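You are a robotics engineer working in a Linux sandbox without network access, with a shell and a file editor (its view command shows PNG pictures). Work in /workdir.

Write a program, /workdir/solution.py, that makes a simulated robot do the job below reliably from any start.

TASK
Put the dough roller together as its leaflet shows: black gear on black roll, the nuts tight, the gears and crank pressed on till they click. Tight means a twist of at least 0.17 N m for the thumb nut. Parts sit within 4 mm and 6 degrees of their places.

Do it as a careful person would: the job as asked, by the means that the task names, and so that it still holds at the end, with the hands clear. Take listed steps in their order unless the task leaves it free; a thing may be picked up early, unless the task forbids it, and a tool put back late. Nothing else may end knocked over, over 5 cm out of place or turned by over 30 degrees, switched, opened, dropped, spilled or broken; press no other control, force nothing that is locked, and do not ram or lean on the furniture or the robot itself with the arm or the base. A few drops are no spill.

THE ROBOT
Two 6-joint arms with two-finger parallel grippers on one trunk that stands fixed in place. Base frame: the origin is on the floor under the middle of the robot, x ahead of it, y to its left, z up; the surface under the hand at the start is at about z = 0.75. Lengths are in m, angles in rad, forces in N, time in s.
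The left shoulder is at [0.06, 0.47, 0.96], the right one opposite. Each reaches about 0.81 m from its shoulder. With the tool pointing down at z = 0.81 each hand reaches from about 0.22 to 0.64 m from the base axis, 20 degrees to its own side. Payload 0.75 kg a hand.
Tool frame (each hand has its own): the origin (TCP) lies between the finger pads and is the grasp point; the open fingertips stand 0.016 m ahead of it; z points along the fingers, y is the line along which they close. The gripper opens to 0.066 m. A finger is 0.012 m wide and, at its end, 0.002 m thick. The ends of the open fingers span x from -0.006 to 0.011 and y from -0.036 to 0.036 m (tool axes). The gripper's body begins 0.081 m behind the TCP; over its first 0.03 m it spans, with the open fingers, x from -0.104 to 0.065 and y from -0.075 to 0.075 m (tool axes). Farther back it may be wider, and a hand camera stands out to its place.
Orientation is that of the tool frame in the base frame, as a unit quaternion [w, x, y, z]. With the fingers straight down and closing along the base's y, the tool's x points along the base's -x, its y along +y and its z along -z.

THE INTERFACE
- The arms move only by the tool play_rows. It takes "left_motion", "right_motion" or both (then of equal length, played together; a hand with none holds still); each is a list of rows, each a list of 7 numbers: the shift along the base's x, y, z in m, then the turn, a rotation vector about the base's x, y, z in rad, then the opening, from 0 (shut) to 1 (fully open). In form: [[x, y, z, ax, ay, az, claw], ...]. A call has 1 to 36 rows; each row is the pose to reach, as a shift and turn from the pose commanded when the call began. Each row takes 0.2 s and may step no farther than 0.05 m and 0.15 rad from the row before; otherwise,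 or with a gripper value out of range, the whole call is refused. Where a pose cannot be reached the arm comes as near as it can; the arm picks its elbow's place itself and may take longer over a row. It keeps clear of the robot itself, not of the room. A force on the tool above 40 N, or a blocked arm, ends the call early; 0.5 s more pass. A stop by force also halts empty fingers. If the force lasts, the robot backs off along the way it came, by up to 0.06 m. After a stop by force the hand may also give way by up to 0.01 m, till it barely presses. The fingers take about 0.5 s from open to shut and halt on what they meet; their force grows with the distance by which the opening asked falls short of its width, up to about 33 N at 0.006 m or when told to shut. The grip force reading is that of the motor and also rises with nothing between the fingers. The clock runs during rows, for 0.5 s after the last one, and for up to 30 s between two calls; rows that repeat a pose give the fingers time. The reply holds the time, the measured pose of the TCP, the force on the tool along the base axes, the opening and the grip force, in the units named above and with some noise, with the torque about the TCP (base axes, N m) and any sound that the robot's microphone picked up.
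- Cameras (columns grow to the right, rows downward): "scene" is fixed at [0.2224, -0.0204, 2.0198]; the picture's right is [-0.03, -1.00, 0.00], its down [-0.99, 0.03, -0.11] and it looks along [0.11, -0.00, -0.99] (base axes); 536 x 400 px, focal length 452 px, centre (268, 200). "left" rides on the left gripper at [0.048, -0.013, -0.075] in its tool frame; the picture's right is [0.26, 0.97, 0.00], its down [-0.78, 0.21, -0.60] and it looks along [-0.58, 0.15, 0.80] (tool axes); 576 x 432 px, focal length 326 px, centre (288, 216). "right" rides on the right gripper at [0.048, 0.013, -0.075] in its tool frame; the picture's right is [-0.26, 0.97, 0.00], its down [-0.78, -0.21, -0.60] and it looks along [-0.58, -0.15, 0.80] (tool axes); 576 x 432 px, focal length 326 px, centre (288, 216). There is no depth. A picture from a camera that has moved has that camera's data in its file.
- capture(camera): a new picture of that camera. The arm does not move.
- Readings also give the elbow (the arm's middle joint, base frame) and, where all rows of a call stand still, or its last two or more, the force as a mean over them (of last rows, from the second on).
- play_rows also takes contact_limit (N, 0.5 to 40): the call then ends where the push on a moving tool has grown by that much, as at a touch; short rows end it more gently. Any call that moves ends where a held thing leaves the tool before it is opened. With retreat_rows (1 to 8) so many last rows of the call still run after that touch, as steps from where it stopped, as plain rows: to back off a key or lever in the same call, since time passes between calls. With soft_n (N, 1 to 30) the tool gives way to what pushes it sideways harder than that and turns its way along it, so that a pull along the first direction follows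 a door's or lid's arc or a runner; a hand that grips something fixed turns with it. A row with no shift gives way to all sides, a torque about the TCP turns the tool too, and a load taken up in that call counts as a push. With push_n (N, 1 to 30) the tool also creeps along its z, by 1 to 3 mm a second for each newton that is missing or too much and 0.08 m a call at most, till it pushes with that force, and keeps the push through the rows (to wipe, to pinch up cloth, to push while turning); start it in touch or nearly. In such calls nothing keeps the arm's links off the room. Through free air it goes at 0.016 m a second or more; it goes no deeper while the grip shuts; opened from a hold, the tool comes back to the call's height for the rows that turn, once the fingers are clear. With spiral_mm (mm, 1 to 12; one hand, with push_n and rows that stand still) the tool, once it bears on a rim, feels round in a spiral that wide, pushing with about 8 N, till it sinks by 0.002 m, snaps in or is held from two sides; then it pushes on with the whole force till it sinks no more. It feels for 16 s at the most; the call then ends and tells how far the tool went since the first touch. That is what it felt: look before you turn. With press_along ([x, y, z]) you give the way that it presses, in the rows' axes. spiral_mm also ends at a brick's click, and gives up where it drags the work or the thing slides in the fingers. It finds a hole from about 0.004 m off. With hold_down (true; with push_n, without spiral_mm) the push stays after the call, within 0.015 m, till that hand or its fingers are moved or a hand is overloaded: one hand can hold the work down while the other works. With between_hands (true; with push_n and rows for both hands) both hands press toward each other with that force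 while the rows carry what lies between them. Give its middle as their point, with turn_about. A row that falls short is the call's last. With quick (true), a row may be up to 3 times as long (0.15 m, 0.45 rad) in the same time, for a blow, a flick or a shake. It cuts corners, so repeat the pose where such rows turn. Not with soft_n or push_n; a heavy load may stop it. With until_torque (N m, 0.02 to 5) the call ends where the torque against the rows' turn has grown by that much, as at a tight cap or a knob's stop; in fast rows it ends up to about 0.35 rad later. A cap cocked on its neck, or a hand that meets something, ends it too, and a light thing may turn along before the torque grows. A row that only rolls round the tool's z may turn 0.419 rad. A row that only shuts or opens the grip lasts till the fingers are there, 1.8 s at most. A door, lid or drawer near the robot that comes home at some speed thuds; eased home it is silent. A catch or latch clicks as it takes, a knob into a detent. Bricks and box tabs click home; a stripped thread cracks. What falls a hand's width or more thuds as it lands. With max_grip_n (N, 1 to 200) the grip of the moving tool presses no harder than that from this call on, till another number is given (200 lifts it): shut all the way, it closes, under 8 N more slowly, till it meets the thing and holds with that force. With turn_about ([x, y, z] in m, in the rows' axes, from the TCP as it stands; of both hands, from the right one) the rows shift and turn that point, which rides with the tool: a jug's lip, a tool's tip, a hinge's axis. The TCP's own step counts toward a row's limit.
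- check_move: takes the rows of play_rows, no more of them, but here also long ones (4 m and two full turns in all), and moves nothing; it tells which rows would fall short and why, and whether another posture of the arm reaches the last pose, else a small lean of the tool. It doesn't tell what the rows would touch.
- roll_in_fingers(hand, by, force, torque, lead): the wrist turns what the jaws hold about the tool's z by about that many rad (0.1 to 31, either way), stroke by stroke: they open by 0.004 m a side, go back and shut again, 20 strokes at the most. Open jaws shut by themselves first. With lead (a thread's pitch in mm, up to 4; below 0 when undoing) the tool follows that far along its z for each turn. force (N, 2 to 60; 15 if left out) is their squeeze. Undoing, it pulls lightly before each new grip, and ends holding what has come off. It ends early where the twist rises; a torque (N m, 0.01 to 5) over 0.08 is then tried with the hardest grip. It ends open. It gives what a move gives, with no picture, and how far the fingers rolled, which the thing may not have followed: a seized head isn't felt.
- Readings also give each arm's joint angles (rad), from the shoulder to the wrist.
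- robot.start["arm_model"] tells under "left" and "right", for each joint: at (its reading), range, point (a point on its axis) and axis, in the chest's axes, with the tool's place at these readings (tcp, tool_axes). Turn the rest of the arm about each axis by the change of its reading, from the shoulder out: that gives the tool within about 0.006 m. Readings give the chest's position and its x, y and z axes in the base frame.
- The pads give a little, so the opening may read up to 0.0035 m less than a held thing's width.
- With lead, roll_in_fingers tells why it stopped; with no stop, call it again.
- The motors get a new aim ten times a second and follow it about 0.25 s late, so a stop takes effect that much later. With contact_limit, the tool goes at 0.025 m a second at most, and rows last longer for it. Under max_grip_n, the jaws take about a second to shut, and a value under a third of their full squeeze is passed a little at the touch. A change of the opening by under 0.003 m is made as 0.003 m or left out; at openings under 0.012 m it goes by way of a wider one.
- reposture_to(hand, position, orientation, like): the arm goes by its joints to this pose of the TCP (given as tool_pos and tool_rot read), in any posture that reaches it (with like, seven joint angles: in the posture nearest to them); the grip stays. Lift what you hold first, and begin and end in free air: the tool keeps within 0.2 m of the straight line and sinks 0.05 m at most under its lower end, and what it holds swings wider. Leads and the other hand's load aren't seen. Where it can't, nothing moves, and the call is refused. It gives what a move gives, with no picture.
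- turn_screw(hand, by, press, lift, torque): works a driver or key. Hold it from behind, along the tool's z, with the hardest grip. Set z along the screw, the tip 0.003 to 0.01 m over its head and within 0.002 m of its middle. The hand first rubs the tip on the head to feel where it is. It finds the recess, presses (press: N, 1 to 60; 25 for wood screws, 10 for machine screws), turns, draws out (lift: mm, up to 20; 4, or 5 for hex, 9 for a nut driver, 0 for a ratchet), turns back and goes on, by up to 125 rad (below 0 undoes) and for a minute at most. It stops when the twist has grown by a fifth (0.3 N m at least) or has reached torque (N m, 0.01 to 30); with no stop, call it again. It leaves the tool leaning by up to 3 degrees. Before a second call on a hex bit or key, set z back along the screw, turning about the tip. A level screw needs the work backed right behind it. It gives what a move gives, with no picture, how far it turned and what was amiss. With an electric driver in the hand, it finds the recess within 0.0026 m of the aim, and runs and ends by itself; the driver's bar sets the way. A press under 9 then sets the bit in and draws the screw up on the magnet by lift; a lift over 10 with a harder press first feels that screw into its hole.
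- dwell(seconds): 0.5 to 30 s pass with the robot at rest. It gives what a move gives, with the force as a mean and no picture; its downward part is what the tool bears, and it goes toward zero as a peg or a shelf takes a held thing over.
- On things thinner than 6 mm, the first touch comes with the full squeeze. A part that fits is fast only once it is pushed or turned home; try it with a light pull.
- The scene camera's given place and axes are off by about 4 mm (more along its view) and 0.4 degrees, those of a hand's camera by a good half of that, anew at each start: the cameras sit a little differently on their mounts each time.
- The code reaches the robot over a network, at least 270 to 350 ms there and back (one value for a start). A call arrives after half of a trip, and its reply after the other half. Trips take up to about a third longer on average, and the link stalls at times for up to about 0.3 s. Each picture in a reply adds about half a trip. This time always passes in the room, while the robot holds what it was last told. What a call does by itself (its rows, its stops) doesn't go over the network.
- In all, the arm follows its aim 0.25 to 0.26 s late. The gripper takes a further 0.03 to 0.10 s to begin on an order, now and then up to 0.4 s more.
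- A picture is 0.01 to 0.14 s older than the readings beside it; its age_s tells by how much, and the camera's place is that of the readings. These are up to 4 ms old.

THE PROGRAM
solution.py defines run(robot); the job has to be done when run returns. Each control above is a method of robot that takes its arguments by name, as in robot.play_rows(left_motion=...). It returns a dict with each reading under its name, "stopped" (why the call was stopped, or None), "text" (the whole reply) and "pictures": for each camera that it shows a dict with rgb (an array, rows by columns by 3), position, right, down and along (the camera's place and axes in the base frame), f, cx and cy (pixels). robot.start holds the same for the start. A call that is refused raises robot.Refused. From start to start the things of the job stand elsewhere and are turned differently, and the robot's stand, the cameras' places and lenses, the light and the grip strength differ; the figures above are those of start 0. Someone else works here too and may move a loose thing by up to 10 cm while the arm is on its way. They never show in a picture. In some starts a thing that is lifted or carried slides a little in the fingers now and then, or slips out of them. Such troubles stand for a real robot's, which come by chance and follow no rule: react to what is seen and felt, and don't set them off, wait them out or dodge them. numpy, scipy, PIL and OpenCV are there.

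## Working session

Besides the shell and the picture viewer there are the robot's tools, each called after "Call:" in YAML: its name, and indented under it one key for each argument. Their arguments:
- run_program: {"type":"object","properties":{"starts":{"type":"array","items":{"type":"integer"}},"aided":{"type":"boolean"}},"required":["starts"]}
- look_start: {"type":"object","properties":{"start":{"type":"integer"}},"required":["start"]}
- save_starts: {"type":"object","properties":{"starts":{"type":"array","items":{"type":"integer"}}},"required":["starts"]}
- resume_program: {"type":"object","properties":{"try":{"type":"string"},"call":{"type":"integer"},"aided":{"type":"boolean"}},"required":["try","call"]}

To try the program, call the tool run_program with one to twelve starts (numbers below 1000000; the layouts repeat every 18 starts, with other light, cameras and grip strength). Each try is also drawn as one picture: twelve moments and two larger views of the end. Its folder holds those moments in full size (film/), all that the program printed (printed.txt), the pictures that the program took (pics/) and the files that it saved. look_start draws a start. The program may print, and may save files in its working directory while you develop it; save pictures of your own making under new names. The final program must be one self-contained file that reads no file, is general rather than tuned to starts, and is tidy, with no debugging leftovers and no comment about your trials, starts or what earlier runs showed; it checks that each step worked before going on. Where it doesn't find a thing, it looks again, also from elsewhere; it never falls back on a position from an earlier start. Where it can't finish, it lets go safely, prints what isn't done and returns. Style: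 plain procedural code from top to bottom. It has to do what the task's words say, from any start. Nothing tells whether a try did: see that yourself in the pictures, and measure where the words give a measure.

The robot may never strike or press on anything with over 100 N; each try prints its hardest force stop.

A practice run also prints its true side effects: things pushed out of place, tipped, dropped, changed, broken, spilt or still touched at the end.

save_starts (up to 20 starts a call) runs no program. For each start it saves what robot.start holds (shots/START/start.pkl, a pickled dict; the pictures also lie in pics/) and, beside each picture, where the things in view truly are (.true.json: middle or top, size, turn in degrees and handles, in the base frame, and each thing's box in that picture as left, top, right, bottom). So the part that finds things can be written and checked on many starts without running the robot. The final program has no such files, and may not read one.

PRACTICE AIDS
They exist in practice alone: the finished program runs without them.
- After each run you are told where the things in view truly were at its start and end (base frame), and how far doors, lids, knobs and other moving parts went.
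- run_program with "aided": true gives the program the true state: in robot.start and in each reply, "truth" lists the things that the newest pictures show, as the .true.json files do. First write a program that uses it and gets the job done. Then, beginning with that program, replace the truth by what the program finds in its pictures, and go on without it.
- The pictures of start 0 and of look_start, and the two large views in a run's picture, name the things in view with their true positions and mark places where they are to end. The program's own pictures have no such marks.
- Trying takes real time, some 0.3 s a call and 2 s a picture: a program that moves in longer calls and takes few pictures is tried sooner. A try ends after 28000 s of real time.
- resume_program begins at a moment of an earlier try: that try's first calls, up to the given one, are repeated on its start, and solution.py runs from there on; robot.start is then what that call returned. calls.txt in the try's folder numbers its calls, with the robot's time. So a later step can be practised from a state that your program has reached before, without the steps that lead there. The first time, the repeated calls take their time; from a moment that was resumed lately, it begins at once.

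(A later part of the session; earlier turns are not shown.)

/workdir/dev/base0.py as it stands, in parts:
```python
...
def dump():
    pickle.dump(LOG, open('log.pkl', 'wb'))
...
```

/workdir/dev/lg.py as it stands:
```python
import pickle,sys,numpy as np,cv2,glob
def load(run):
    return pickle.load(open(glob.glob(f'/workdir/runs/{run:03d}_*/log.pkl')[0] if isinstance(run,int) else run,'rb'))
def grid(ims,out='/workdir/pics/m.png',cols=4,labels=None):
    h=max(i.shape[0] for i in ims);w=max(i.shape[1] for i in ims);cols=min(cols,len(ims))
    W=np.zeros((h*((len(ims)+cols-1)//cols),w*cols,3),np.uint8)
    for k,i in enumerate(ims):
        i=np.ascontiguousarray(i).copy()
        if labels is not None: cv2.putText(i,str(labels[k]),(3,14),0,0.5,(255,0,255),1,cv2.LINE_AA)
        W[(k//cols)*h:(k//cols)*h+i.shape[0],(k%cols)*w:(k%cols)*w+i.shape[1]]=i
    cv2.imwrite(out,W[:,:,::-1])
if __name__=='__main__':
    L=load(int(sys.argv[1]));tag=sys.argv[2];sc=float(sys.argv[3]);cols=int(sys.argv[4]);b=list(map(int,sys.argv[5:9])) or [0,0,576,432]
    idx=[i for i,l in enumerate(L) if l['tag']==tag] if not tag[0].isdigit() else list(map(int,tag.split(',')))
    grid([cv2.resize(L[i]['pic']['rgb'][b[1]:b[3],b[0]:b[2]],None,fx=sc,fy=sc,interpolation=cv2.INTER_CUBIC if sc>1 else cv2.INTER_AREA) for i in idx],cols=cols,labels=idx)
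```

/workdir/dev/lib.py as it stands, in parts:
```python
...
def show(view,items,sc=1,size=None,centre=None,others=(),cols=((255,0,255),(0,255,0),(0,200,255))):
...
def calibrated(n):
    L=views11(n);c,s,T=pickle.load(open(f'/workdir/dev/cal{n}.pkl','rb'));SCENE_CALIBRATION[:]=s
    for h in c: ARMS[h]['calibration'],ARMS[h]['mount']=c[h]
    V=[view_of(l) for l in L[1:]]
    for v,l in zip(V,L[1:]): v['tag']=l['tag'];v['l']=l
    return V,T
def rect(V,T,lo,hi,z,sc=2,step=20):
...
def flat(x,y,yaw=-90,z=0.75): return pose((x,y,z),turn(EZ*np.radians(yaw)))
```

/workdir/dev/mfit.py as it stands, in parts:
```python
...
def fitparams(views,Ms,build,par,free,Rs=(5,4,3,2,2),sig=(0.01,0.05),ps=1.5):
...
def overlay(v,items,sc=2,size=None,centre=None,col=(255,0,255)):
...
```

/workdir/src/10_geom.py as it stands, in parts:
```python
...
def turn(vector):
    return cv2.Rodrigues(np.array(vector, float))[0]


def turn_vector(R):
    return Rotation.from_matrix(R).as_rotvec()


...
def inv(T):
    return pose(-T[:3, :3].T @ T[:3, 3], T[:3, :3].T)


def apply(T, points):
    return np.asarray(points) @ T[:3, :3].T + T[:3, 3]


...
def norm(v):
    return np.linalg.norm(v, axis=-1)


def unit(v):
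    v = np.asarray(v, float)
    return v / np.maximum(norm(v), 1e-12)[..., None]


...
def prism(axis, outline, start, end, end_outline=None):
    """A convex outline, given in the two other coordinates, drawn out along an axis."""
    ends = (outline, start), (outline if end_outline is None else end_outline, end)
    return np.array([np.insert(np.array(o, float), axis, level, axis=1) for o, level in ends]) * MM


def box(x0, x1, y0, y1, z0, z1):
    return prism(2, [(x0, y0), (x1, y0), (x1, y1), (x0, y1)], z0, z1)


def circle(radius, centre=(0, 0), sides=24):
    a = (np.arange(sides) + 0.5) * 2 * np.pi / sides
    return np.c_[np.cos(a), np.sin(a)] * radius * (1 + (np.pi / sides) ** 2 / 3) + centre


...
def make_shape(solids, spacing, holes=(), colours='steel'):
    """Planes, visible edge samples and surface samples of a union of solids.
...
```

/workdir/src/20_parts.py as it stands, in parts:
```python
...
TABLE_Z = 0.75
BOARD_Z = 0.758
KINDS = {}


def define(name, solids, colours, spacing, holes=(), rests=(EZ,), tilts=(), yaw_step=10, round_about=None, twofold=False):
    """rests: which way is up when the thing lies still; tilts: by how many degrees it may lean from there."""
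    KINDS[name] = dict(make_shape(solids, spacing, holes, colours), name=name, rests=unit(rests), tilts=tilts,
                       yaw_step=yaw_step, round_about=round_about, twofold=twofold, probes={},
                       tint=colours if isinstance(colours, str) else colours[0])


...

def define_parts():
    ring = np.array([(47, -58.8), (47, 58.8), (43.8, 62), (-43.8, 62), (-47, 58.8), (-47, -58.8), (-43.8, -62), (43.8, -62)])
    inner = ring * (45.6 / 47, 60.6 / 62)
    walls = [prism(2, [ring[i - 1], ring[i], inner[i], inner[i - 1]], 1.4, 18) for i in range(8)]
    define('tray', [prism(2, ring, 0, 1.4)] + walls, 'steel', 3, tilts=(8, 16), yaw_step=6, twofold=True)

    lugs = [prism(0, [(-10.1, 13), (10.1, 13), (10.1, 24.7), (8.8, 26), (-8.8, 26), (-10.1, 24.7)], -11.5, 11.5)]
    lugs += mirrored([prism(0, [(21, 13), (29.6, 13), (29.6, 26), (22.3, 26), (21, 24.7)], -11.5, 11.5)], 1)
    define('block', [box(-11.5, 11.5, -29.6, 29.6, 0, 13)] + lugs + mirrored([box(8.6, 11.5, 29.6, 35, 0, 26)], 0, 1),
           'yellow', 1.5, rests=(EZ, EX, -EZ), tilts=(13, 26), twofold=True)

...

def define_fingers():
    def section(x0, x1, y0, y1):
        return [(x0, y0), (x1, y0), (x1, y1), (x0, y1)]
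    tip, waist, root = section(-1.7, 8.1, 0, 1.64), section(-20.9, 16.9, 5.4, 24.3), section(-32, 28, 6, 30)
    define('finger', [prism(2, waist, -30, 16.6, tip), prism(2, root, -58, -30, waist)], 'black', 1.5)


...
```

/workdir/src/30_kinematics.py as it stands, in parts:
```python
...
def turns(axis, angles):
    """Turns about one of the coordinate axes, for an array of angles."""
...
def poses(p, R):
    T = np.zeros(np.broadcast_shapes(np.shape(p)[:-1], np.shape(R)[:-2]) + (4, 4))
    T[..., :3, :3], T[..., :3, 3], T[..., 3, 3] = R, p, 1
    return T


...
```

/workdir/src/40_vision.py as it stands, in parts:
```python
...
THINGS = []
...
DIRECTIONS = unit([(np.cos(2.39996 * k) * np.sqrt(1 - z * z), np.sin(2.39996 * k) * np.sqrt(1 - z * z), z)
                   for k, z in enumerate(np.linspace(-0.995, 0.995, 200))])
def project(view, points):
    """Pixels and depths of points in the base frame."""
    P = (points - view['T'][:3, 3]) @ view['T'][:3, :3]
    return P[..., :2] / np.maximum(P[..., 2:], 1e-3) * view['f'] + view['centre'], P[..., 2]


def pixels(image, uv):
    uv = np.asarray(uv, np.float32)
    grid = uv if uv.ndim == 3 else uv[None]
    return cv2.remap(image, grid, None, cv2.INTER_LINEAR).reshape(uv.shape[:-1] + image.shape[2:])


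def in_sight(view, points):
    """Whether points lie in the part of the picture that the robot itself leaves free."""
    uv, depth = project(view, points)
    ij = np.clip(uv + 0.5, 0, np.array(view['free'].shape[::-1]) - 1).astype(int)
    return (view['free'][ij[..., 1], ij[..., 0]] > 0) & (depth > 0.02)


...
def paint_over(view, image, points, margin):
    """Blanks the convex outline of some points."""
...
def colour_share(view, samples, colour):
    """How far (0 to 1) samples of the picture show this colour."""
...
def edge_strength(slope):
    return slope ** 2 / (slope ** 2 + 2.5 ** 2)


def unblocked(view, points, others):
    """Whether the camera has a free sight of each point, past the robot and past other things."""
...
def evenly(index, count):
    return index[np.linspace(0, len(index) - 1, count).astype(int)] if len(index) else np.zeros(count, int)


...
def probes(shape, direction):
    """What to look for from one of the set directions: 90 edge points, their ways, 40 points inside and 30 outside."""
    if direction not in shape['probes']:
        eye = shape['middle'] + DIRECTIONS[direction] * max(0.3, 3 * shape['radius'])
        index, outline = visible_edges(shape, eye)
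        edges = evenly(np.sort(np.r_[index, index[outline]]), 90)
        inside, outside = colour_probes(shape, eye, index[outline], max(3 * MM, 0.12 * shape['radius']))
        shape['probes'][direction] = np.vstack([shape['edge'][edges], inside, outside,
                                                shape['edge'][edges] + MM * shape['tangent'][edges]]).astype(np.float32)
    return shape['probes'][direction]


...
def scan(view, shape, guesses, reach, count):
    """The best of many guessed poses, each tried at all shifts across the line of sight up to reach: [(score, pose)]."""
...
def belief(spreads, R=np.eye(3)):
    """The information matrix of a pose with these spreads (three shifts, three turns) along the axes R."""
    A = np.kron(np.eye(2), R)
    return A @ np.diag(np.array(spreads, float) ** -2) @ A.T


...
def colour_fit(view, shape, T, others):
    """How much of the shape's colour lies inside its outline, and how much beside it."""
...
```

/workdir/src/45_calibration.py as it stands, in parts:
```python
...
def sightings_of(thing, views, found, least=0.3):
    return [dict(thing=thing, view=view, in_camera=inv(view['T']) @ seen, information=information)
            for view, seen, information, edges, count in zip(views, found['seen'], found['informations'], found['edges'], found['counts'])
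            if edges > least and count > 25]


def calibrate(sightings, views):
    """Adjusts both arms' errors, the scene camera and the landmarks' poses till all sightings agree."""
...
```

View /workdir/pics/m2.png

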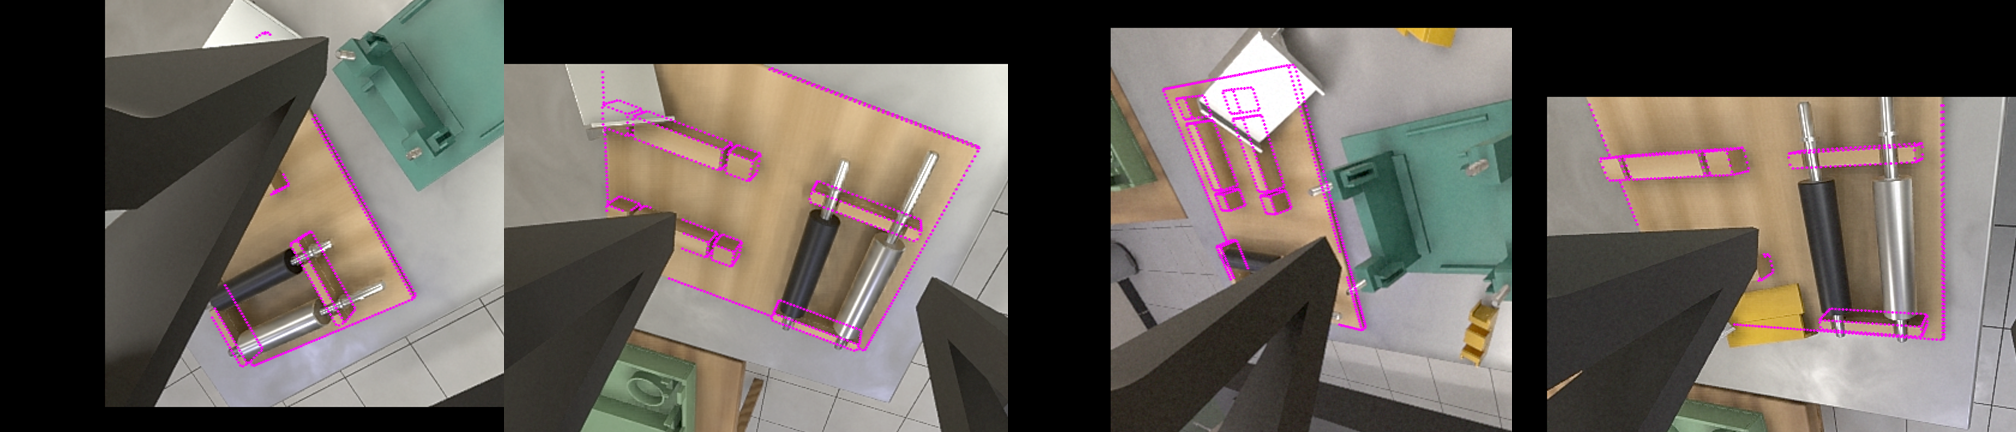

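View /workdir/pics/m.png

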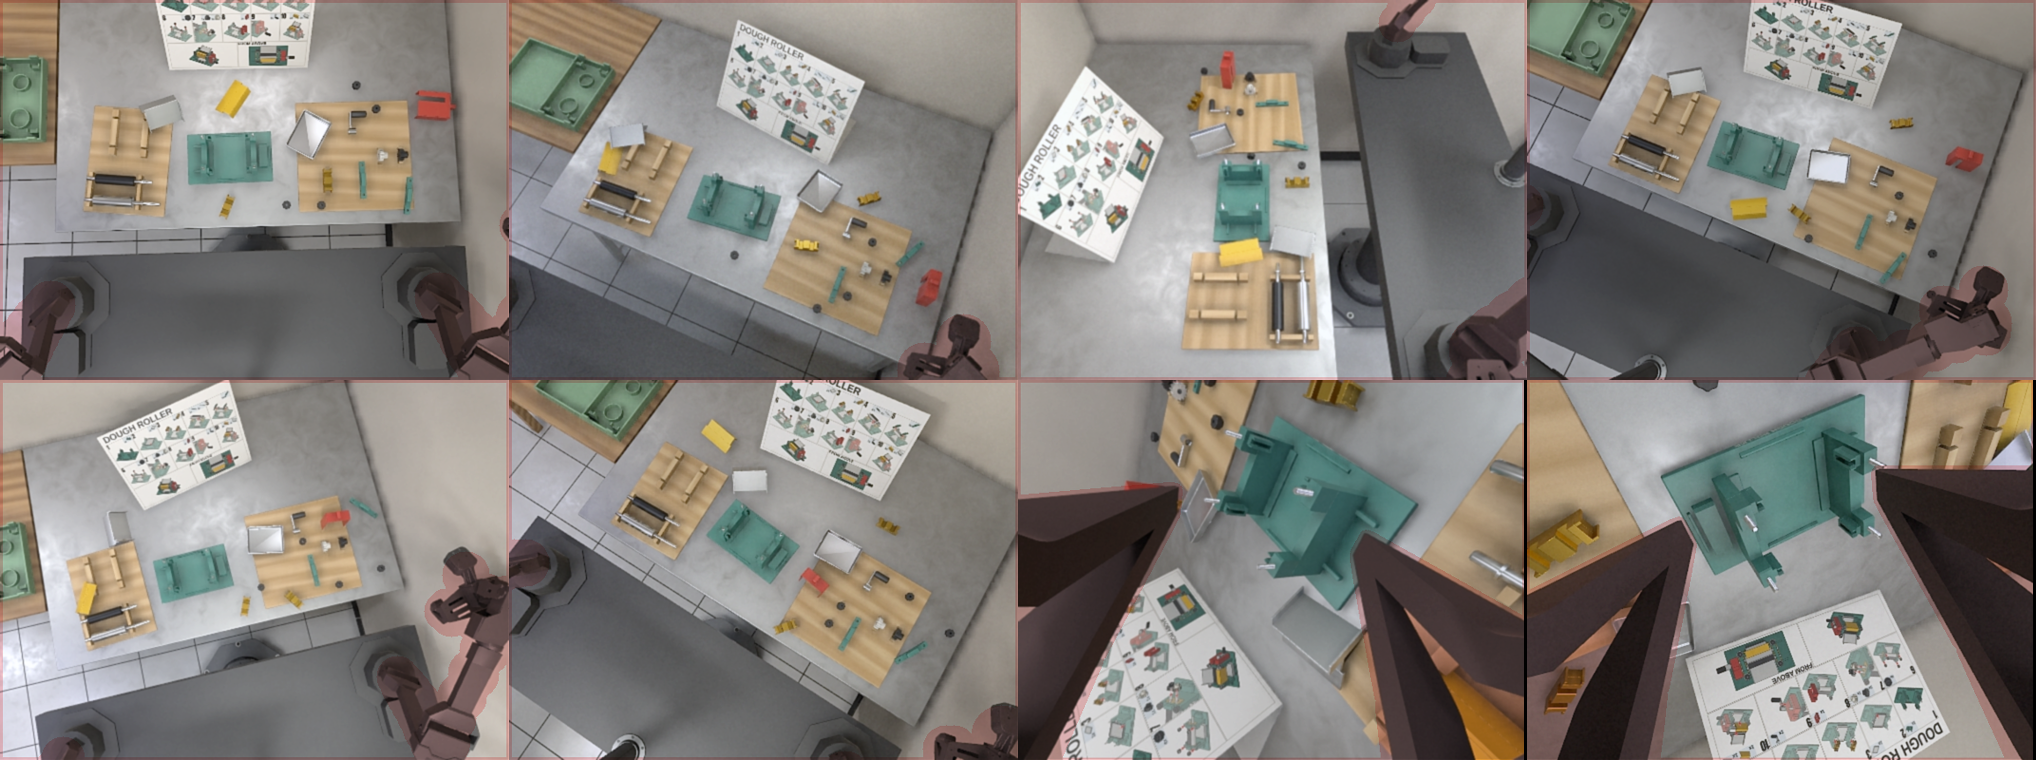

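```bash
cd /workdir; cat > dev/t6.py <<'E'
exec(open('/workdir/dev/mfit.py').read());exec(open('/workdir/dev/lib.py').read())
def old(v): return dict(rgb=v['l']['pic']['rgb'],f=v['f'],c=v['centre'],img=v['image'].astype('f4'),mask=(v['free']==0).astype('u1'))
def leaf(p):
    g=type('P',(),p);return [prism(0,[(0,0),(g.d,0),(g.d2,g.h)],-g.w,g.w)],[],6
par=dict(w=210,d=160,d2=141,h=276)
define('leaf',leaf(par)[0],'white',8);define('table',[box(-600,600,0,800,-25,0)],'steel',15)
VS=[];ML=[];MT=[];MB=[];VH=[];MH=[];ims=[]
for n in range(9):
    V,F=calibrated(n);v=V[0];sh=KINDS['leaf']
    G=poses(F[:3,3]*[1,0,1]+[0.28,0,0],turns(2,np.radians(np.arange(-110,-70,2))))
    T=scan(v,sh,G,0.12,1)[0][1];T=fit([v],sh,flat(*T[:2,3],np.degrees(turn_vector(T[:3,:3])[2])),belief(LYING_FLAT),(12,9,6,4,3,2))['T']
    sh=KINDS['table'];G=poses(np.array([0.3,-0.08,0.75]),turns(2,np.radians(np.arange(-92,-87,1))))
    T2=scan(v,sh,G,0.12,1)[0][1];T2=fit([v],sh,flat(*T2[:2,3]),belief(LYING_FLAT),(12,9,6,4,3,2))['T']
    print(n,T[:3,3]*1000,np.degrees(turn_vector(T[:3,:3])[2]).round(1),T2[:3,3]*1000,np.degrees(turn_vector(T2[:3,:3])[2]).round(1))
    VS.append(old(v));ML.append(inv(v['T'])@T);MT.append(inv(v['T'])@T2);MB.append(inv(v['T']))
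par,ML=fitparams(VS,ML,leaf,par,list(par),Rs=(10,8,6,4,3,2),ps=20,sig=(0.01,0.01))
def tab(p):
    g=type('P',(),p);return [box(-g.l,g.r,0,g.d,-25,0)],[],15
p2,MT=fitparams(VS,MT,tab,dict(l=600,r=600,d=800),['l','r','d'],Rs=(10,8,6,4,3,2),ps=20,sig=(0.01,0.002))
def slab(p):
    g=type('P',(),p);return [box(-300,g.x,-g.y,g.y,g.z-g.t,g.z)],[],15
p3,MB=fitparams(VS,MB,slab,dict(x=185,y=570,z=880,t=30),['x','y','z','t'],Rs=(20,16,12,10,8,6,4,3,2),ps=60,sig=(0.0005,0.0005))
for i in (0,1,3,6): ims.append(overlay(VS[i],[(make_shape(leaf(par)[0],8),ML[i]),(make_shape(tab(p2)[0],15),MT[i]),(make_shape(slab(p3)[0],15),MB[i])],0.9,(536,400),(268,200)))
grid(ims,cols=4)
E
python3 dev/t6.py
```

```text
0 [726.79  11.57 750.01] -90.2 [244.77 -38.47 749.94] -89.8
1 [855.94  15.09 750.03] -98.4 [344.6  -39.32 750.03] -89.7
2 [761.95 -16.21 750.06] -97.2 [247.01 -39.24 750.05] -90.1
3 [824.26  18.02 750.  ] -99.7 [299.8  -58.25 750.03] -89.8
4 [731.99 -76.11 750.03] -84.2 [249.39 -88.83 749.98] -90.0
5 [803.23 -73.18 750.04] -89.2 [291.07 -89.13 750.02] -89.8
6 [816.4  -30.7  750.03] -77.0 [295.13 -41.15 749.95] -89.9
7 [766.25 -10.05 750.01] -82.9 [176.6  -35.9  749.96] -89.7
8 [765.26 -27.14 750.04] -80.0 [249.4  -46.14 749.98] -90.4
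w=211.69(0.58) d=174.34(9.60) d2=150.99(2.08) h=264.43(2.76)
l=600.36(3.60) r=599.90(3.58) d=799.09(2.04)
x=177.63(0.37) y=610.01(1.69) z=825.92(2.18) t=0.55(3.12)
```

View /workdir/pics/m.png

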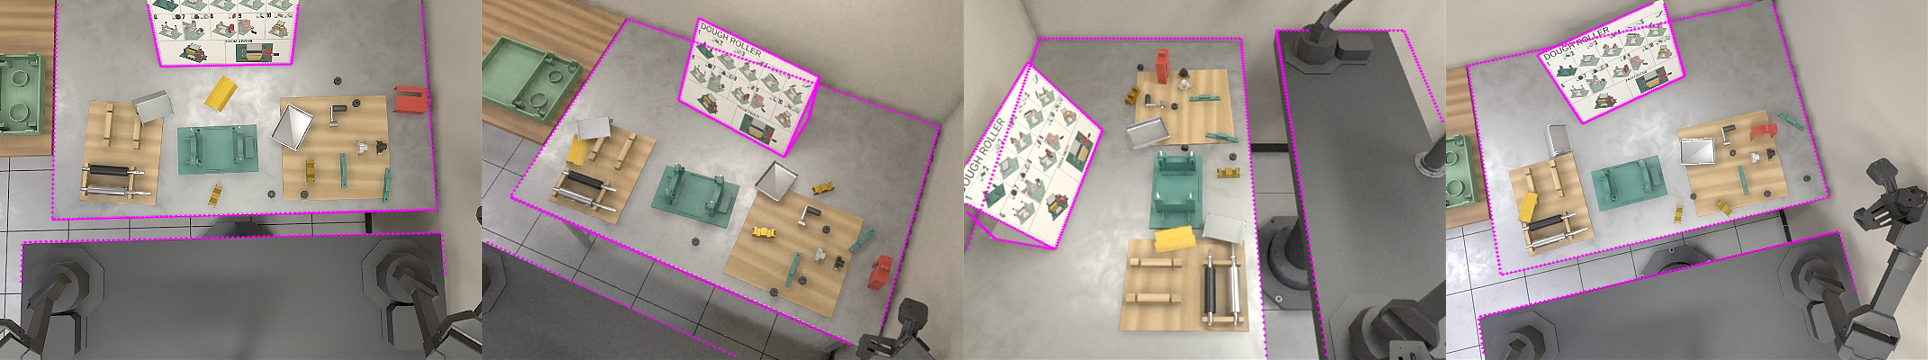

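```bash
cd /workdir
python3 - <<'E'
s=open('src/20_parts.py').read()
s=s.replace('''def define_fingers():''','''def define_surroundings():
    racks = [box(x - 9, x + 9, y0, y1, 8, 31.6) for x in (-46.3, 45.7) for y0, y1 in ((10.7, 32.7), (37.7, 117.7), (122.7, 145.2))]
    racks += [box(x - 5.1, x + 5.1, y0, y1, 8, top) for x in (-97.2, 44.5) for y0, y1, top in
              ((-144.3, -131.5, 33.6), (-131.5, -119.7, 23.5), (-119.7, -69.5, 33.6), (-69.5, -57.7, 23.5), (-57.7, -44.9, 33.6))]
    define('rack board', [box(-118.6, 118.6, -159, 159, 0, 8)] + racks, 'wood', 4, yaw_step=2)
    cradles = [box(x, x + 12, y, y + 4, 8, 20) for x in (69, 129) for y in (-27, 13)]
    define('gear board', [box(-169.2, 169.2, -164.1, 164.1, 0, 8)] + cradles, 'wood', 5, yaw_step=2)
    define('leaflet', [prism(0, [(0, 0), (175, 0), (151, 264.5)], -211.7, 211.7)], 'white', 8, yaw_step=2)


def define_fingers():''').replace('define_parts()\ndefine_fingers()','define_parts()\ndefine_surroundings()\ndefine_fingers()')
s=s.replace("KINDS = {}\n","KINDS = {}\nTABLE = dict(near=0.2, right=-0.56, depth=0.8, length=1.2)\n")
open('src/20_parts.py','w').write(s)
E
cat > src/50_finding.py <<'E'


# ---------------------------------------------------------------- finding things on the table

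CELL = 0.003
MAP = np.stack(np.meshgrid(np.arange(0.2, 1.0, CELL), np.arange(-0.8, 0.65, CELL), [0.765], indexing='ij'), -1)[:, :, 0].astype(np.float32)


def things_named(*names):
    return [thing for thing in THINGS if thing['shape']['name'] in names]


def middle_of(thing):
    return apply(thing['T'], thing['shape']['middle'])


def lying_at(point, yaw):
    return poses(np.r_[point[:2], TABLE_Z], turns(2, yaw))


def floor_under(points):
    """The height of the table, a board or the frame's base under each point."""
    height = np.full(np.shape(points)[:-1], TABLE_Z)
    for thing in things_named('rack board', 'gear board', 'frame'):
        corner = thing['shape']['solids'][0].max((0, 1))
        height[np.all(np.abs(apply(inv(thing['T']), points)[..., :2]) < corner[:2], -1)] = TABLE_Z + corner[2]
    return height


def upright_turn(up):
    """The turn that brings this direction of a shape upward."""
    axis = np.cross(up, EZ)
    return turn(unit(axis + 1e-9 * EX) * np.arctan2(norm(axis), up @ EZ))


def resting_turns(shape):
    """All the ways in which a loose thing may be turned."""
    ups = []
    for rest in shape['rests']:
        for tilt in np.radians((0,) + shape['tilts']):
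            for a in np.linspace(0, 2 * np.pi, 1 if tilt == 0 else 8, endpoint=False):
                up = upright_turn(rest).T @ (np.sin(tilt) * np.cos(a), np.sin(tilt) * np.sin(a), np.cos(tilt))
                axis = shape['round_about']
                gaps = [norm(up - u) if axis is None else abs(np.arccos(up @ axis * 0.9999) - np.arccos(u @ axis * 0.9999)) for u in ups]
                gaps += [norm(up * (-1, -1, 1) - u) for u in ups if shape['twofold']]
                if min(gaps, default=1) > 0.7 * np.radians(shape['tilts'][0]):
                    ups.append(up)
    yaws = turns(2, np.radians(np.arange(0, 360, shape['yaw_step'])))
    return np.concatenate([yaws @ upright_turn(up) for up in ups])


def resting_poses(shape, turned, eye, spot, floor):
    """The shape turned in these ways, resting on the floor, with its middle on the line from the eye to the spot."""
    heights = floor - ((shape['corners'] - shape['middle']) @ turned[:, 2].T).min(0)
    middles = eye + (spot - eye) * ((heights - eye[2]) / (spot[2] - eye[2]))[:, None]
    return poses(middles - turned @ shape['middle'], turned)


def unexplained(view, colour):
    """Where the picture shows this colour (for steel: sharp edges) outside the things already known."""
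    image, free = view['image'], view['free'].copy()
    if colour in ('steel', 'white'):
        slope = np.hypot(cv2.Sobel(image, cv2.CV_32F, 1, 0), cv2.Sobel(image, cv2.CV_32F, 0, 1)).mean(2) / 8
        share = cv2.dilate(edge_strength(slope / 2), np.ones((3, 3))) * cv2.dilate(colour_share(view, image, 'steel'), np.ones((3, 3)))
    else:
        share = colour_share(view, image, colour)
    for thing in THINGS:
        for k, solid in enumerate(thing['shape']['solids']):
            corners = apply(thing['T'], solid)
            if k == 0 and thing['shape']['tint'] == 'wood':
                for side in range(4):
                    paint_over(view, free, corners[:, [side - 1, side]].reshape(-1, 3), 3)
            else:
                paint_over(view, free, corners.reshape(-1, 3), 3)
    return share, free


def clues(views, shape, count, margin=0.006):
    """The spots on the table that look most like this kind of thing."""
    total, weight = 0, 0.02
    for view in views:
        share, free = unexplained(view, shape['tint'])
        uv, depth = project(view, MAP)
        rays = view['T'][:3, 3] - MAP
        sharpness = (pixels(free, uv) > 200) * (depth > 0.02) * np.minimum(MM * view['f'] / norm(rays), 1) * unit(rays)[..., 2] ** 4
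        total, weight = total + sharpness * pixels(share, uv), weight + sharpness
    evidence = (total / weight * on_table(MAP, margin)).astype(np.float32)
    evidence = cv2.GaussianBlur(evidence, (0, 0), min(0.45 * shape['radius'], 0.05) / CELL)
    spots = []
    for _ in range(count):
        peak = np.unravel_index(evidence.argmax(), evidence.shape)
        if evidence[peak] > 0.04:
            spots.append(MAP[peak].astype(float))
            evidence[norm(MAP - MAP[peak]) < 0.9 * shape['radius'] + 0.005] = 0
    return spots


def on_table(points, margin):
    x, y = points[..., 0] - TABLE['near'], points[..., 1] - TABLE['right']
    return (x > margin) & (x < TABLE['depth'] - margin) & (y > margin) & (y < TABLE['length'] - margin)


def best_views(views, spot, radius, count):
    """The views that show a spot best, each from another side than the ones before it."""
    around = spot + radius * np.c_[circle(0.8, sides=8), np.full(8, 0.2)]
    rays = [view['T'][:3, 3] - spot for view in views]
    merits = np.array([unblocked(view, around, things_named('frame', 'leaflet', 'cover')).mean() ** 2 * view['f'] / norm(ray) * unit(ray)[2]
                       for view, ray in zip(views, rays)])
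    chosen = []
    while len(chosen) < count and merits.max() > 20:
        k = merits.argmax()
        chosen.append(views[k])
        merits *= np.clip(norm(unit(rays) - unit(rays[k])) / 0.4, 0.3, 1)
        merits[k] = 0
    return chosen


def judge(views, shape, found, others):
    """Adds to a fit how well edges and colour bear it out."""
    shares = found['counts'] / max(found['counts'].sum(), 1)
    inside, beside = shares @ [colour_fit(view, shape, seen, others) for view, seen in zip(views, found['seen'])]
    colour = 0.4 + 0.6 * inside - 0.1 * beside if shape['tint'] == 'steel' else inside - 0.5 * beside
    found['quality'] = (shares @ found['edges']) * (0.5 + 0.5 * colour) * min(1, found['counts'].sum() / 30)
    return found


def examine(views, shape, spot, reach, others, floor=None):
    """The pose near a spot in which this kind of thing fits the views best."""
    views = best_views(views, spot, shape['radius'], 4)
    if not views:
        return dict(quality=0)
    if 'turned' not in shape:
        shape['turned'] = resting_turns(shape)
    floor = floor_under(spot[None])[0] if floor is None else floor
    fits = []
    for view, count in zip(views, (4, 2)):
        guesses = resting_poses(shape, shape['turned'], view['T'][:3, 3], spot, floor)
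        for _, T in scan(view, shape, guesses, reach, count):
            T = resting_poses(shape, T[None, :3, :3], view['T'][:3, 3], apply(T, shape['middle']), floor)[0]
            found = fit(views[:3], shape, T, belief([0.01] * 3 + [0.25] * 3), (8, 6, 4, 3), others)
            fits.append(judge(views[:3], shape, found, others))
    best = max(fits, key=lambda found: found['quality'])
    best = judge(views, shape, fit(views, shape, best['T'], belief([0.01] * 3 + [0.25] * 3), (5, 4, 3, 2), others), others)
    corners = apply(best['T'], shape['corners'])
    if not -0.006 < corners[:, 2].min() - min(floor, floor_under(corners).min()) < 0.03:
        best['quality'] *= 0.5
    return dict(best, views=views)


def find(views, name, wanted=1, spots=()):
    """The best places for so many things of a kind. Likely spots may be given to be tried first."""
    shape, fits = KINDS[name], []
    for spot_list in (spots, None):
        for spot in clues(views, shape, wanted + 3) if spot_list is None else spot_list:
            if sum(found['quality'] > SURE for found in fits) >= wanted:
                break
            found = examine(views, shape, spot, 0.008 + 0.35 * shape['radius'], THINGS)
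            twins = [f for f in fits if found['quality'] > 0 and norm(apply(f['T'], shape['middle']) - apply(found['T'], shape['middle'])) < 0.015]
            if found['quality'] > max([f['quality'] for f in twins], default=0):
                fits = [f for f in fits if all(f is not twin for twin in twins)] + [found]
    return sorted(fits, key=lambda found: -found['quality'])[:wanted]


SURE = 0.55


def find_table(views):
    """The table's near edge and its right end, where the wall is: the lines across which the pictures change most."""
    def line_score(points, across):
        total, count = 0, 1
        for view in views:
            a, b = (pixels(view['image'], project(view, points + s * across)[0]).astype(np.float32) for s in (-1, 1))
            seen = in_sight(view, points - across) & in_sight(view, points + across) & (norm(points - view['T'][:3, 3]) < (0.7 if view['arm'] else 3))
            total, count = total + np.sum(seen * edge_strength(norm(a - b) / 5), 1), count + seen.sum(1)
        return total / (count + 20)
    xs, ys = np.arange(0.2, 0.42, MM), np.arange(-0.8, -0.55, MM)
    near = line_score(np.stack(np.broadcast_arrays(xs[:, None], np.linspace(-0.58, 0.4, 100), TABLE_Z), -1), 0.002 * EX)
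    TABLE['near'] = xs[cv2.blur(near, (1, 3)).argmax()]
    ends = np.stack(np.broadcast_arrays(TABLE['near'] + np.linspace(0.02, 0.7, 70), ys[:, None], TABLE_Z), -1)
    right = line_score(ends, 0.002 * EY) + line_score(ends + TABLE['length'] * EY, 0.002 * EY)
    TABLE['right'] = ys[cv2.blur(right, (1, 3)).argmax()]


def find_landmark(scene, name, spot, reach, yaws):
    """Finds a big thing that stands flat on the table, near a spot of the scene picture."""
    shape = KINDS[name]
    guesses = lying_at(spot, np.radians(np.arange(-90 - yaws, -89 + yaws, shape['yaw_step'])))
    fits = []
    for _, T in scan(scene, shape, guesses, reach, 3):
        T = resting_poses(shape, T[None, :3, :3], scene['T'][:3, 3], apply(T, shape['middle']), TABLE_Z)[0]
        T = lying_at(T[:3, 3], np.arctan2(T[1, 0], T[0, 0]))
        fits.append(judge([scene], shape, fit([scene], shape, T, belief(LYING_FLAT), (7, 5, 3, 2), doubt=3), ()))
    found = max(fits, key=lambda f: f['quality'])
    THINGS.append(dict(shape=shape, T=found['T'], state='fixed', quality=found['quality']))
    return THINGS[-1]
E
cat > dev/t7.py <<'E'
exec(open('/workdir/dev/lib.py').read())
NAMES={'tray':'flour catcher','guard':'finger guard','chute':'feed chute','block':'bearing block','bar':'clamp bar','cover':'gear cover','nut':'thumb nut','white gear':'white roll gear','black gear':'black roll gear','drive roll':'drive roll','idler roll':'idler roll','crank':'crank'}
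def setup(n):
    V,F=calibrated(n);TABLE.update(near=0.2,right=-0.56)
    fr=find_landmark(V[0],'frame',[0.5,0],0.16,30);p=fr['T'][:3,3]
    lb=find_landmark(V[0],'rack board',p+[0,0.29,0],0.1,20);rb=find_landmark(V[0],'gear board',p+[0,-0.35,0],0.1,20);lf=find_landmark(V[0],'leaflet',p+[0.29,-0.04,0],0.12,26)
    for k in range(2):
        S=[]
        for t in (fr,lb,rb): S+=sightings_of(t,V,fit(V,t['shape'],t['T'],belief(LYING_FLAT),(8,6,4,3,2) if k==0 else (3,2),[o for o in THINGS if o is not t],doubt=3))
        calibrate(S,V)
    find_table(V)
    return V,S
if __name__=='__main__':
  for n in map(int,sys.argv[1:]):
    t0=time.process_time();V,S=setup(n);fr,lb,rb,lf=THINGS
    print(n,[round(t['quality'],2) for t in THINGS],TABLE['near'].round(3),TABLE['right'].round(3),len(S),np.sort([s['misfit'] for s in S])[-5:].round(),fr['T'][:2,3]*1000-np.array(V[0]['l']['truth'][0]['centre'][:2])*1000,round(time.process_time()-t0,1))
    truth={}
    for v in V:
        for t in v['l']['truth']: truth[(t['name'],tuple(t['centre']))]=t
    usual={'drive roll':[apply(lb['T'],[0.001,-0.1256,0.029])],'idler roll':[apply(lb['T'],[-0.013,-0.0636,0.029])],'white gear':[apply(rb['T'],[0.081,-0.005,0.025])],'black gear':[apply(rb['T'],[0.141,-0.005,0.025])]}
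    for name,k in (('cover',1),('guard',1),('block',2),('bar',2),('drive roll',1),('idler roll',1),('white gear',1),('black gear',1),('crank',1),('nut',4),('tray',1),('chute',1)):
        t0=time.process_time();R=find(V,name,k,usual.get(name,()));out=''
        for r in R:
            th=dict(shape=KINDS[name],T=r['T'],state='loose',r=r);THINGS.append(th);c=middle_of(th)
            tt=[t for t in truth.values() if NAMES[name] in t['name']]
            if tt:
                t=min(tt,key=lambda t:norm(c-t['centre']));e=(c-t['centre'])*1000;tilt=np.degrees(np.arccos(r['T'][2,0 if 'roll' in name or 'gear' in name else 2]))
                out+=f" q{r['quality']:.2f} e{norm(e):.0f} t{tilt-t['tilt']:.0f}"+('!!' if norm(e)>5 or abs(tilt-t['tilt'])>6 else '')
            else: out+=f" q{r['quality']:.2f}"
        print(f" {name[:7]}{out} ({time.process_time()-t0:.0f}s)",end=';')
    print()
    pickle.dump([(t['shape']['name'],t['T']) for t in THINGS],open(f'dev/things{n}.pkl','wb'))
    ims=[show(t['r']['views'][0],[(t['shape'],t['r']['seen'][0])],200/(s:=max(70,2.4*t['shape']['radius']*326/norm(middle_of(t)-t['r']['views'][0]['T'][:3,3]))),(s,s),others=[o for o in THINGS if o is not t]) for t in THINGS[4:]]
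    grid(ims,out=f'pics/f{n}.png',cols=9)
E
python3 dev/t7.py 0 3
```

```text
0 [np.float64(0.72), np.float64(0.68), np.float64(0.68), np.float64(0.72)] 0.245 -0.635 49 [3. 4. 4. 4. 8.] [-3.41  1.45] 5.1
 cover q0.80 e5 t0!! (1s); guard q0.74 e4 t0 (2s); block q0.72 e2 t1 q0.62 e4 t1 (2s); bar q0.68 e3 t3 q0.32 e13 t149!! (4s); drive r q0.65 e7 t0!! (1s); idler r q0.67 e10 t1!! (1s); white g q0.60 e1 t-3 (1s); black g q0.67 (1s); crank q0.63 (1s); nut q0.73 e2 t3 q0.68 e3 t3 q0.67 e3 t2 q0.63 e3 t3 (2s); tray q0.66 e5 t1!! (1s); chute q0.71 e6 t-0!! (2s);
3 [np.float64(0.67), np.float64(0.67), np.float64(0.62), np.float64(0.72)] 0.3 -0.639 54 [1. 1. 2. 2. 3.] [3.27 0.59] 4.9
 cover q0.71 e5 t0!! (1s); guard q0.78 e4 t1 (1s); block q0.69 e4 t0 q0.67 e6 t-2!! (2s); bar q0.73 e4 t3 q0.47 e16 t180!! (4s); drive r q0.58 e8 t3!! (1s); idler r q0.67 e4 t0 (1s); white g q0.57 e3 t-2 (1s); black g q0.66 (1s); crank q0.66 (1s); nut q0.72 e4 t2 q0.71 e6 t-3!! q0.70 e5 t0 q0.67 e3 t2 (2s); tray q0.67 e7 t1!! (1s); chute q0.72 e3 t-1 (2s);
```

```bash
cd /workdir; (python3 dev/t7.py 1 2 4 5 > /tmp/a.txt &  python3 dev/t7.py 6 7 8 > /tmp/b.txt; wait); cat /tmp/a.txt /tmp/b.txt | sed 's/np.float64//g; s/ ([0-9]*s)//g'; python3 -c "
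import cv2,numpy as np
cv2.imwrite('pics/m.png',np.vstack([cv2.imread(f'pics/f{n}.png') for n in (0,3)]))"
```

```text
1 [(0.67), (0.62), (0.7), (0.73)] 0.346 -0.639 51 [ 4.  5.  5.  8. 10.] [-0.63  2.08] 5.0
 cover q0.83 e5 t0; guard q0.55 e3 t2; block q0.77 e2 t0 q0.64 e5 t1; bar q0.43 e16 t17!! q0.37 e12 t178!!; drive r q0.58 e4 t1; idler r q0.65 e3 t0; white g q0.59 e2 t-4; black g q0.68; crank q0.66; nut q0.78 e2 t2 q0.76 e1 t1 q0.73 e3 t2 q0.70 e3 t5; tray q0.63 e6 t-0!!; chute q0.80 e4 t-1;
2 [(0.62), (0.64), (0.65), (0.87)] 0.249 -0.64 51 [2. 2. 2. 4. 5.] [ 2.34 -1.67] 5.1
 cover q0.76 e3 t0; guard q0.54 e4 t1; block q0.68 e4 t1 q0.65 e4 t0; bar q0.70 e2 t2 q0.45 e18 t156!!; drive r q0.58 e4 t-0; idler r q0.64 e7 t1!!; white g q0.58 e3 t-2; black g q0.69; crank q0.68; nut q0.81 e4 t1 q0.79 e3 t2 q0.78 e3 t1 q0.69 e3 t1; tray q0.63 e6 t-0!!; chute q0.29 e270 t32!!;
4 [(0.72), (0.7), (0.7), (0.7)] 0.251 -0.687 51 [1. 1. 1. 2. 2.] [2.75 2.5 ] 4.4
 cover q0.74 e6 t0!!; guard q0.78 e4 t1; block q0.66 e3 t-0 q0.64 e6 t1!!; bar q0.71 e4 t3 q0.71 e5 t3; drive r q0.60 e4 t1; idler r q0.62 e5 t0; white g q0.59 e5 t-2!!; black g q0.73; crank q0.68; nut q0.80 e5 t60!! q0.76 e5 t2 q0.71 e5 t4 q0.69 e3 t2; tray q0.66 e7 t1!!; chute q0.72 e3 t-0;
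5 [(0.71), (0.64), (0.72), (0.81)] 0.292 -0.686 51 [3. 4. 5. 5. 5.] [-4.9   2.15] 4.3
 cover q0.77 e3 t1; guard q0.75 e11 t2!!; block q0.62 e8 t1!! q0.62 e3 t2; bar q0.70 e1 t2 q0.32 e12 t179!!; drive r q0.62 e10 t-0!!; idler r q0.65 e11 t0!!; white g q0.54 e4 t-0; black g q0.66; crank q0.60; nut q0.75 e4 t24!! q0.68 e3 t5 q0.59 e4 t-0 q0.56 e4 t4; tray q0.65 e8 t-0!!; chute q0.42 e29 t-32!!;
6 [(0.65), (0.7), (0.71), (0.82)] 0.294 -0.642 52 [5. 5. 5. 6. 9.] [-2.35 -2.06] 4.9
 cover q0.73 e6 t0!!; guard q0.67 e4 t-2; block q0.69 e4 t1 q0.66 e4 t1; bar q0.72 e7 t4!! q0.67 e4 t3; drive r q0.63 e5 t1; idler r q0.60 e5 t-0!!; white g q0.55 e6 t-2!!; black g q0.69; crank q0.63; nut q0.77 e6 t3!! q0.71 e5 t2!! q0.71 e4 t2 q0.70 e6 t2!!; tray q0.66 e5 t1; chute q0.57 e3 t-0;
7 [(0.68), (0.72), (0.65), (0.88)] 0.247 -0.634 53 [5. 5. 5. 6. 7.] [-0.62  5.89] 4.7
 cover q0.79 e5 t1; guard q0.66 e10 t1!!; block q0.64 e4 t0 q0.57 e8 t1!!; bar q0.67 e6 t-2!! q0.30 e13 t180!!; drive r q0.68 e6 t-0!!; idler r q0.56 e33 t3!!; white g q0.55 e6 t-2!!; black g q0.67; crank q0.63; nut q0.73 e7 t3!! q0.69 e8 t2!! q0.65 e5 t5!! q0.59 e6 t5!!; tray q0.57 e6 t6!!; chute q0.65 e8 t0!!;
8 [(0.68), (0.65), (0.71), (0.77)] 0.25 -0.648 54 [3. 3. 4. 6. 6.] [ 2.27 -6.9 ] 4.7
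 cover q0.79 e11 t0!!; guard q0.75 e9 t-1!!; block q0.62 e6 t2!! q0.52 e11 t0!!; bar q0.75 e6 t-1!! q0.55 e7 t4!!; drive r q0.57 e8 t-0!!; idler r q0.63 e9 t1!!; white g q0.58 e9 t-3!!; black g q0.67; crank q0.62; nut q0.73 e11 t5!! q0.71 e7 t4!! q0.66 e8 t1!! q0.66 e7 t6!!; tray q0.65 e11 t1!!; chute q0.70 e10 t1!!;
```

View /workdir/pics/m.png

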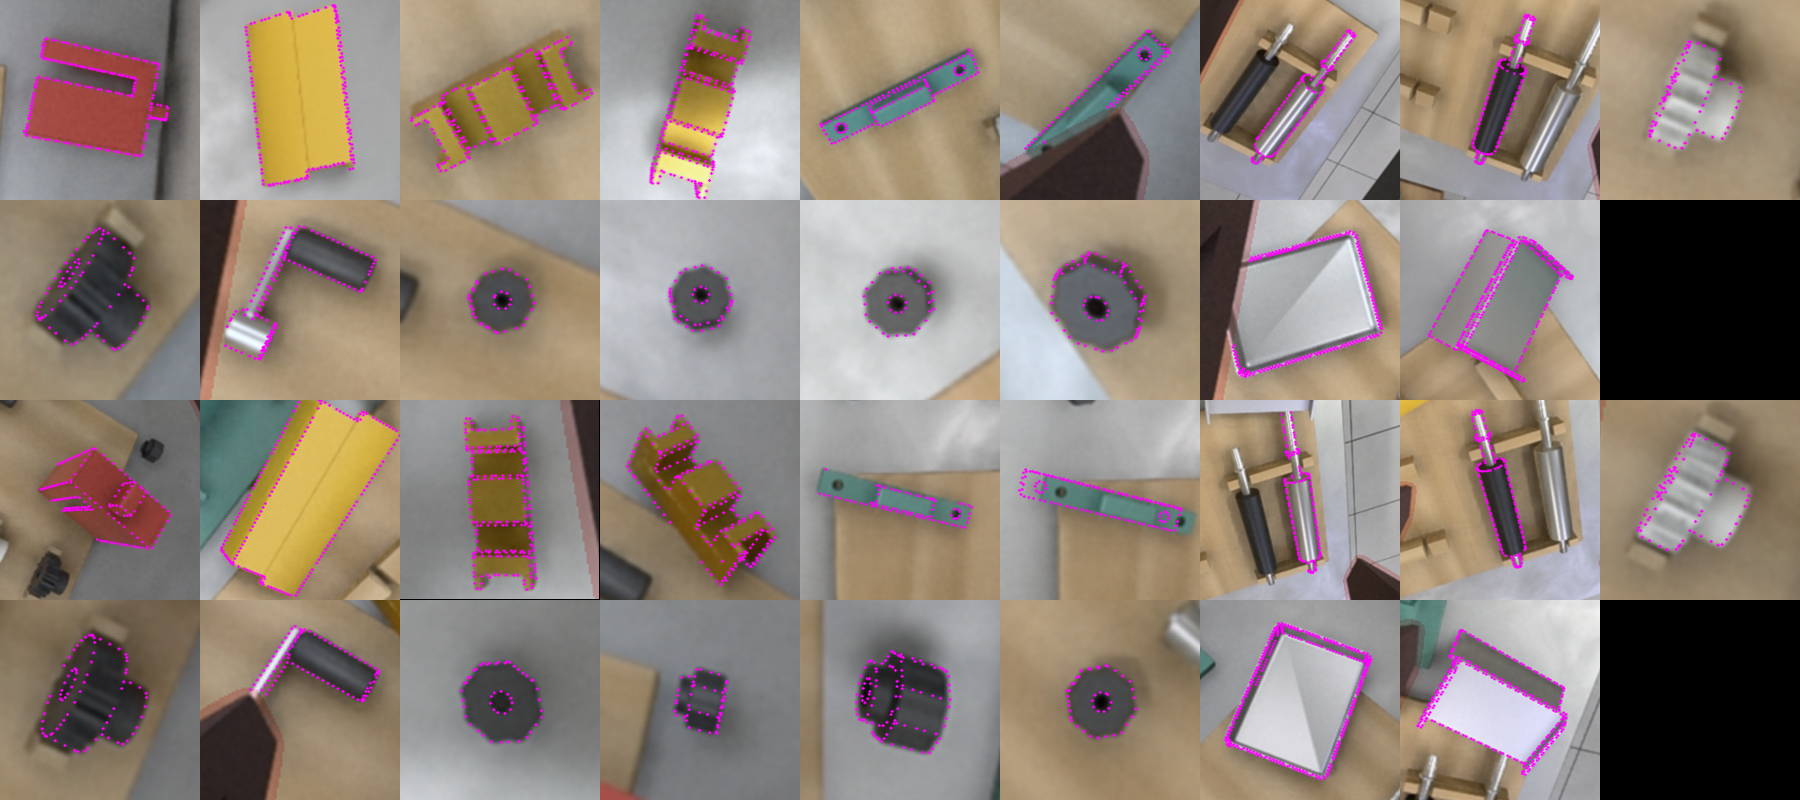

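```bash
cd /workdir; python3 - <<'E'
s=open('src/50_finding.py').read()
s=s.replace('''            if k == 0 and thing['shape']['tint'] == 'wood':
                for side in range(4):
                    paint_over(view, free, corners[:, [side - 1, side]].reshape(-1, 3), 3)
            else:
                paint_over(view, free, corners.reshape(-1, 3), 3)
''','''            if thing['shape']['tint'] != 'wood':
                paint_over(view, free, corners.reshape(-1, 3), 3)
            elif colour in ('steel', 'white'):
                for side in range(4):
                    paint_over(view, free, (corners if k else corners[:, [side - 1, side]]).reshape(-1, 3), 3)
''')
s=s.replace('''            found = examine(views, shape, spot, 0.008 + 0.35 * shape['radius'], THINGS)
''','''            reach = 0.008 + 0.4 * shape['radius']
            found = examine(views, shape, spot, reach, THINGS)
            if 0.25 < found['quality'] < SURE:
                found = max(found, examine(views, shape, apply(found['T'], shape['middle']), reach, THINGS), key=lambda f: f['quality'])
''')
s=s.replace("SURE = 0.55\n\n\n","").replace("CELL = 0.003\n","SURE = 0.55\nCELL = 0.003\n")
open('src/50_finding.py','w').write(s)
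s=open('src/40_vision.py').read()
s=s.replace('''        edges = evenly(np.sort(np.r_[index, index[outline]]), 90)
''','''        ways = unit(np.cross(shape['tangent'][index], DIRECTIONS[direction]))
        shares = np.cumsum((1 + outline) * norm(np.cross(shape['tangent'][index], DIRECTIONS[direction]))
                           / np.sqrt(np.sum(np.abs(ways @ ways.T) > 0.85, 1) + 5))
        edges = index[np.searchsorted(shares, (np.arange(90) + 0.5) / 90 * shares[-1])]
''')
open('src/40_vision.py','w').write(s)
s=open('dev/t7.py').read()
s=s.replace('''out+=f" q{r['quality']:.2f} e{norm(e):.0f} t{tilt-t['tilt']:.0f}"+('!!' if norm(e)>5 or abs(tilt-t['tilt'])>6 else '')''','''out+=f" {r['quality']:.2f}"+(f"[e{norm(e):.0f} t{tilt-t['tilt']:.0f}]" if norm(e)>11.5 or abs(tilt-t['tilt'])>7 else '')''').replace('''out+=f" q{r['quality']:.2f}"''','''out+=f" {r['quality']:.2f}"''').replace(''' ({time.process_time()-t0:.0f}s)''','').replace("[round(t['quality'],2) for t in THINGS],","")
open('dev/t7.py','w').write(s)
E
(python3 dev/t7.py 0 1 2 4 5 > /tmp/a.txt &  python3 dev/t7.py 3 6 7 8 > /tmp/b.txt; wait); cat /tmp/a.txt /tmp/b.txt | grep cover; python3 -c "
import cv2,numpy as np
cv2.imwrite('pics/m.png',np.vstack([cv2.imread(f'pics/f{n}.png') for n in (2,5)]))"
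```

```text
 cover 0.80; guard 0.74; block 0.72 0.63; bar 0.69 0.51[e6 t44]; drive r 0.63[e15 t-1]; idler r 0.69; white g 0.61; black g 0.66; crank 0.63; nut 0.73 0.68 0.67 0.62; tray 0.66; chute 0.71;
 cover 0.82; guard 0.60; block 0.77 0.64; bar 0.65 0.39[e28 t163]; drive r 0.63; idler r 0.65; white g 0.58; black g 0.67; crank 0.66; nut 0.78 0.76 0.72 0.69; tray 0.63; chute 0.80;
 cover 0.76; guard 0.54; block 0.66 0.65; bar 0.71 0.70; drive r 0.59; idler r 0.63; white g 0.59; black g 0.71; crank 0.67; nut 0.80 0.78 0.77 0.69; tray 0.63; chute 0.34[e135 t29];
 cover 0.74; guard 0.78; block 0.69 0.64; bar 0.71 0.71[e12 t179]; drive r 0.57[e65 t0]; idler r 0.68; white g 0.60; black g 0.76; crank 0.68; nut 0.81[e5 t56] 0.74 0.73 0.67; tray 0.66; chute 0.72;
 cover 0.77; guard 0.75; block 0.62 0.62; bar 0.70 0.61; drive r 0.63; idler r 0.66; white g 0.53; black g 0.65; crank 0.60; nut 0.75[e4 t24] 0.68 0.59 0.56; tray 0.65; chute 0.71;
 cover 0.71; guard 0.78; block 0.69 0.68; bar 0.71 0.66; drive r 0.61; idler r 0.67; white g 0.58; black g 0.65; crank 0.66; nut 0.71 0.70 0.69 0.67; tray 0.67; chute 0.74;
 cover 0.73; guard 0.67; block 0.69 0.66; bar 0.72 0.66; drive r 0.58; idler r 0.59; white g 0.55; black g 0.70; crank 0.63; nut 0.75 0.72 0.71 0.69; tray 0.66; chute 0.56;
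 cover 0.79; guard 0.66; block 0.70 0.57; bar 0.67 0.64; drive r 0.68; idler r 0.57[e33 t2]; white g 0.55; black g 0.70; crank 0.63; nut 0.74 0.69 0.65 0.59; tray 0.63; chute 0.65;
 cover 0.79; guard 0.75; block 0.62 0.52; bar 0.74 0.34[e13 t177]; drive r 0.58; idler r 0.62; white g 0.60; black g 0.65; crank 0.61; nut 0.74 0.71 0.66 0.65; tray 0.65; chute 0.70;
```

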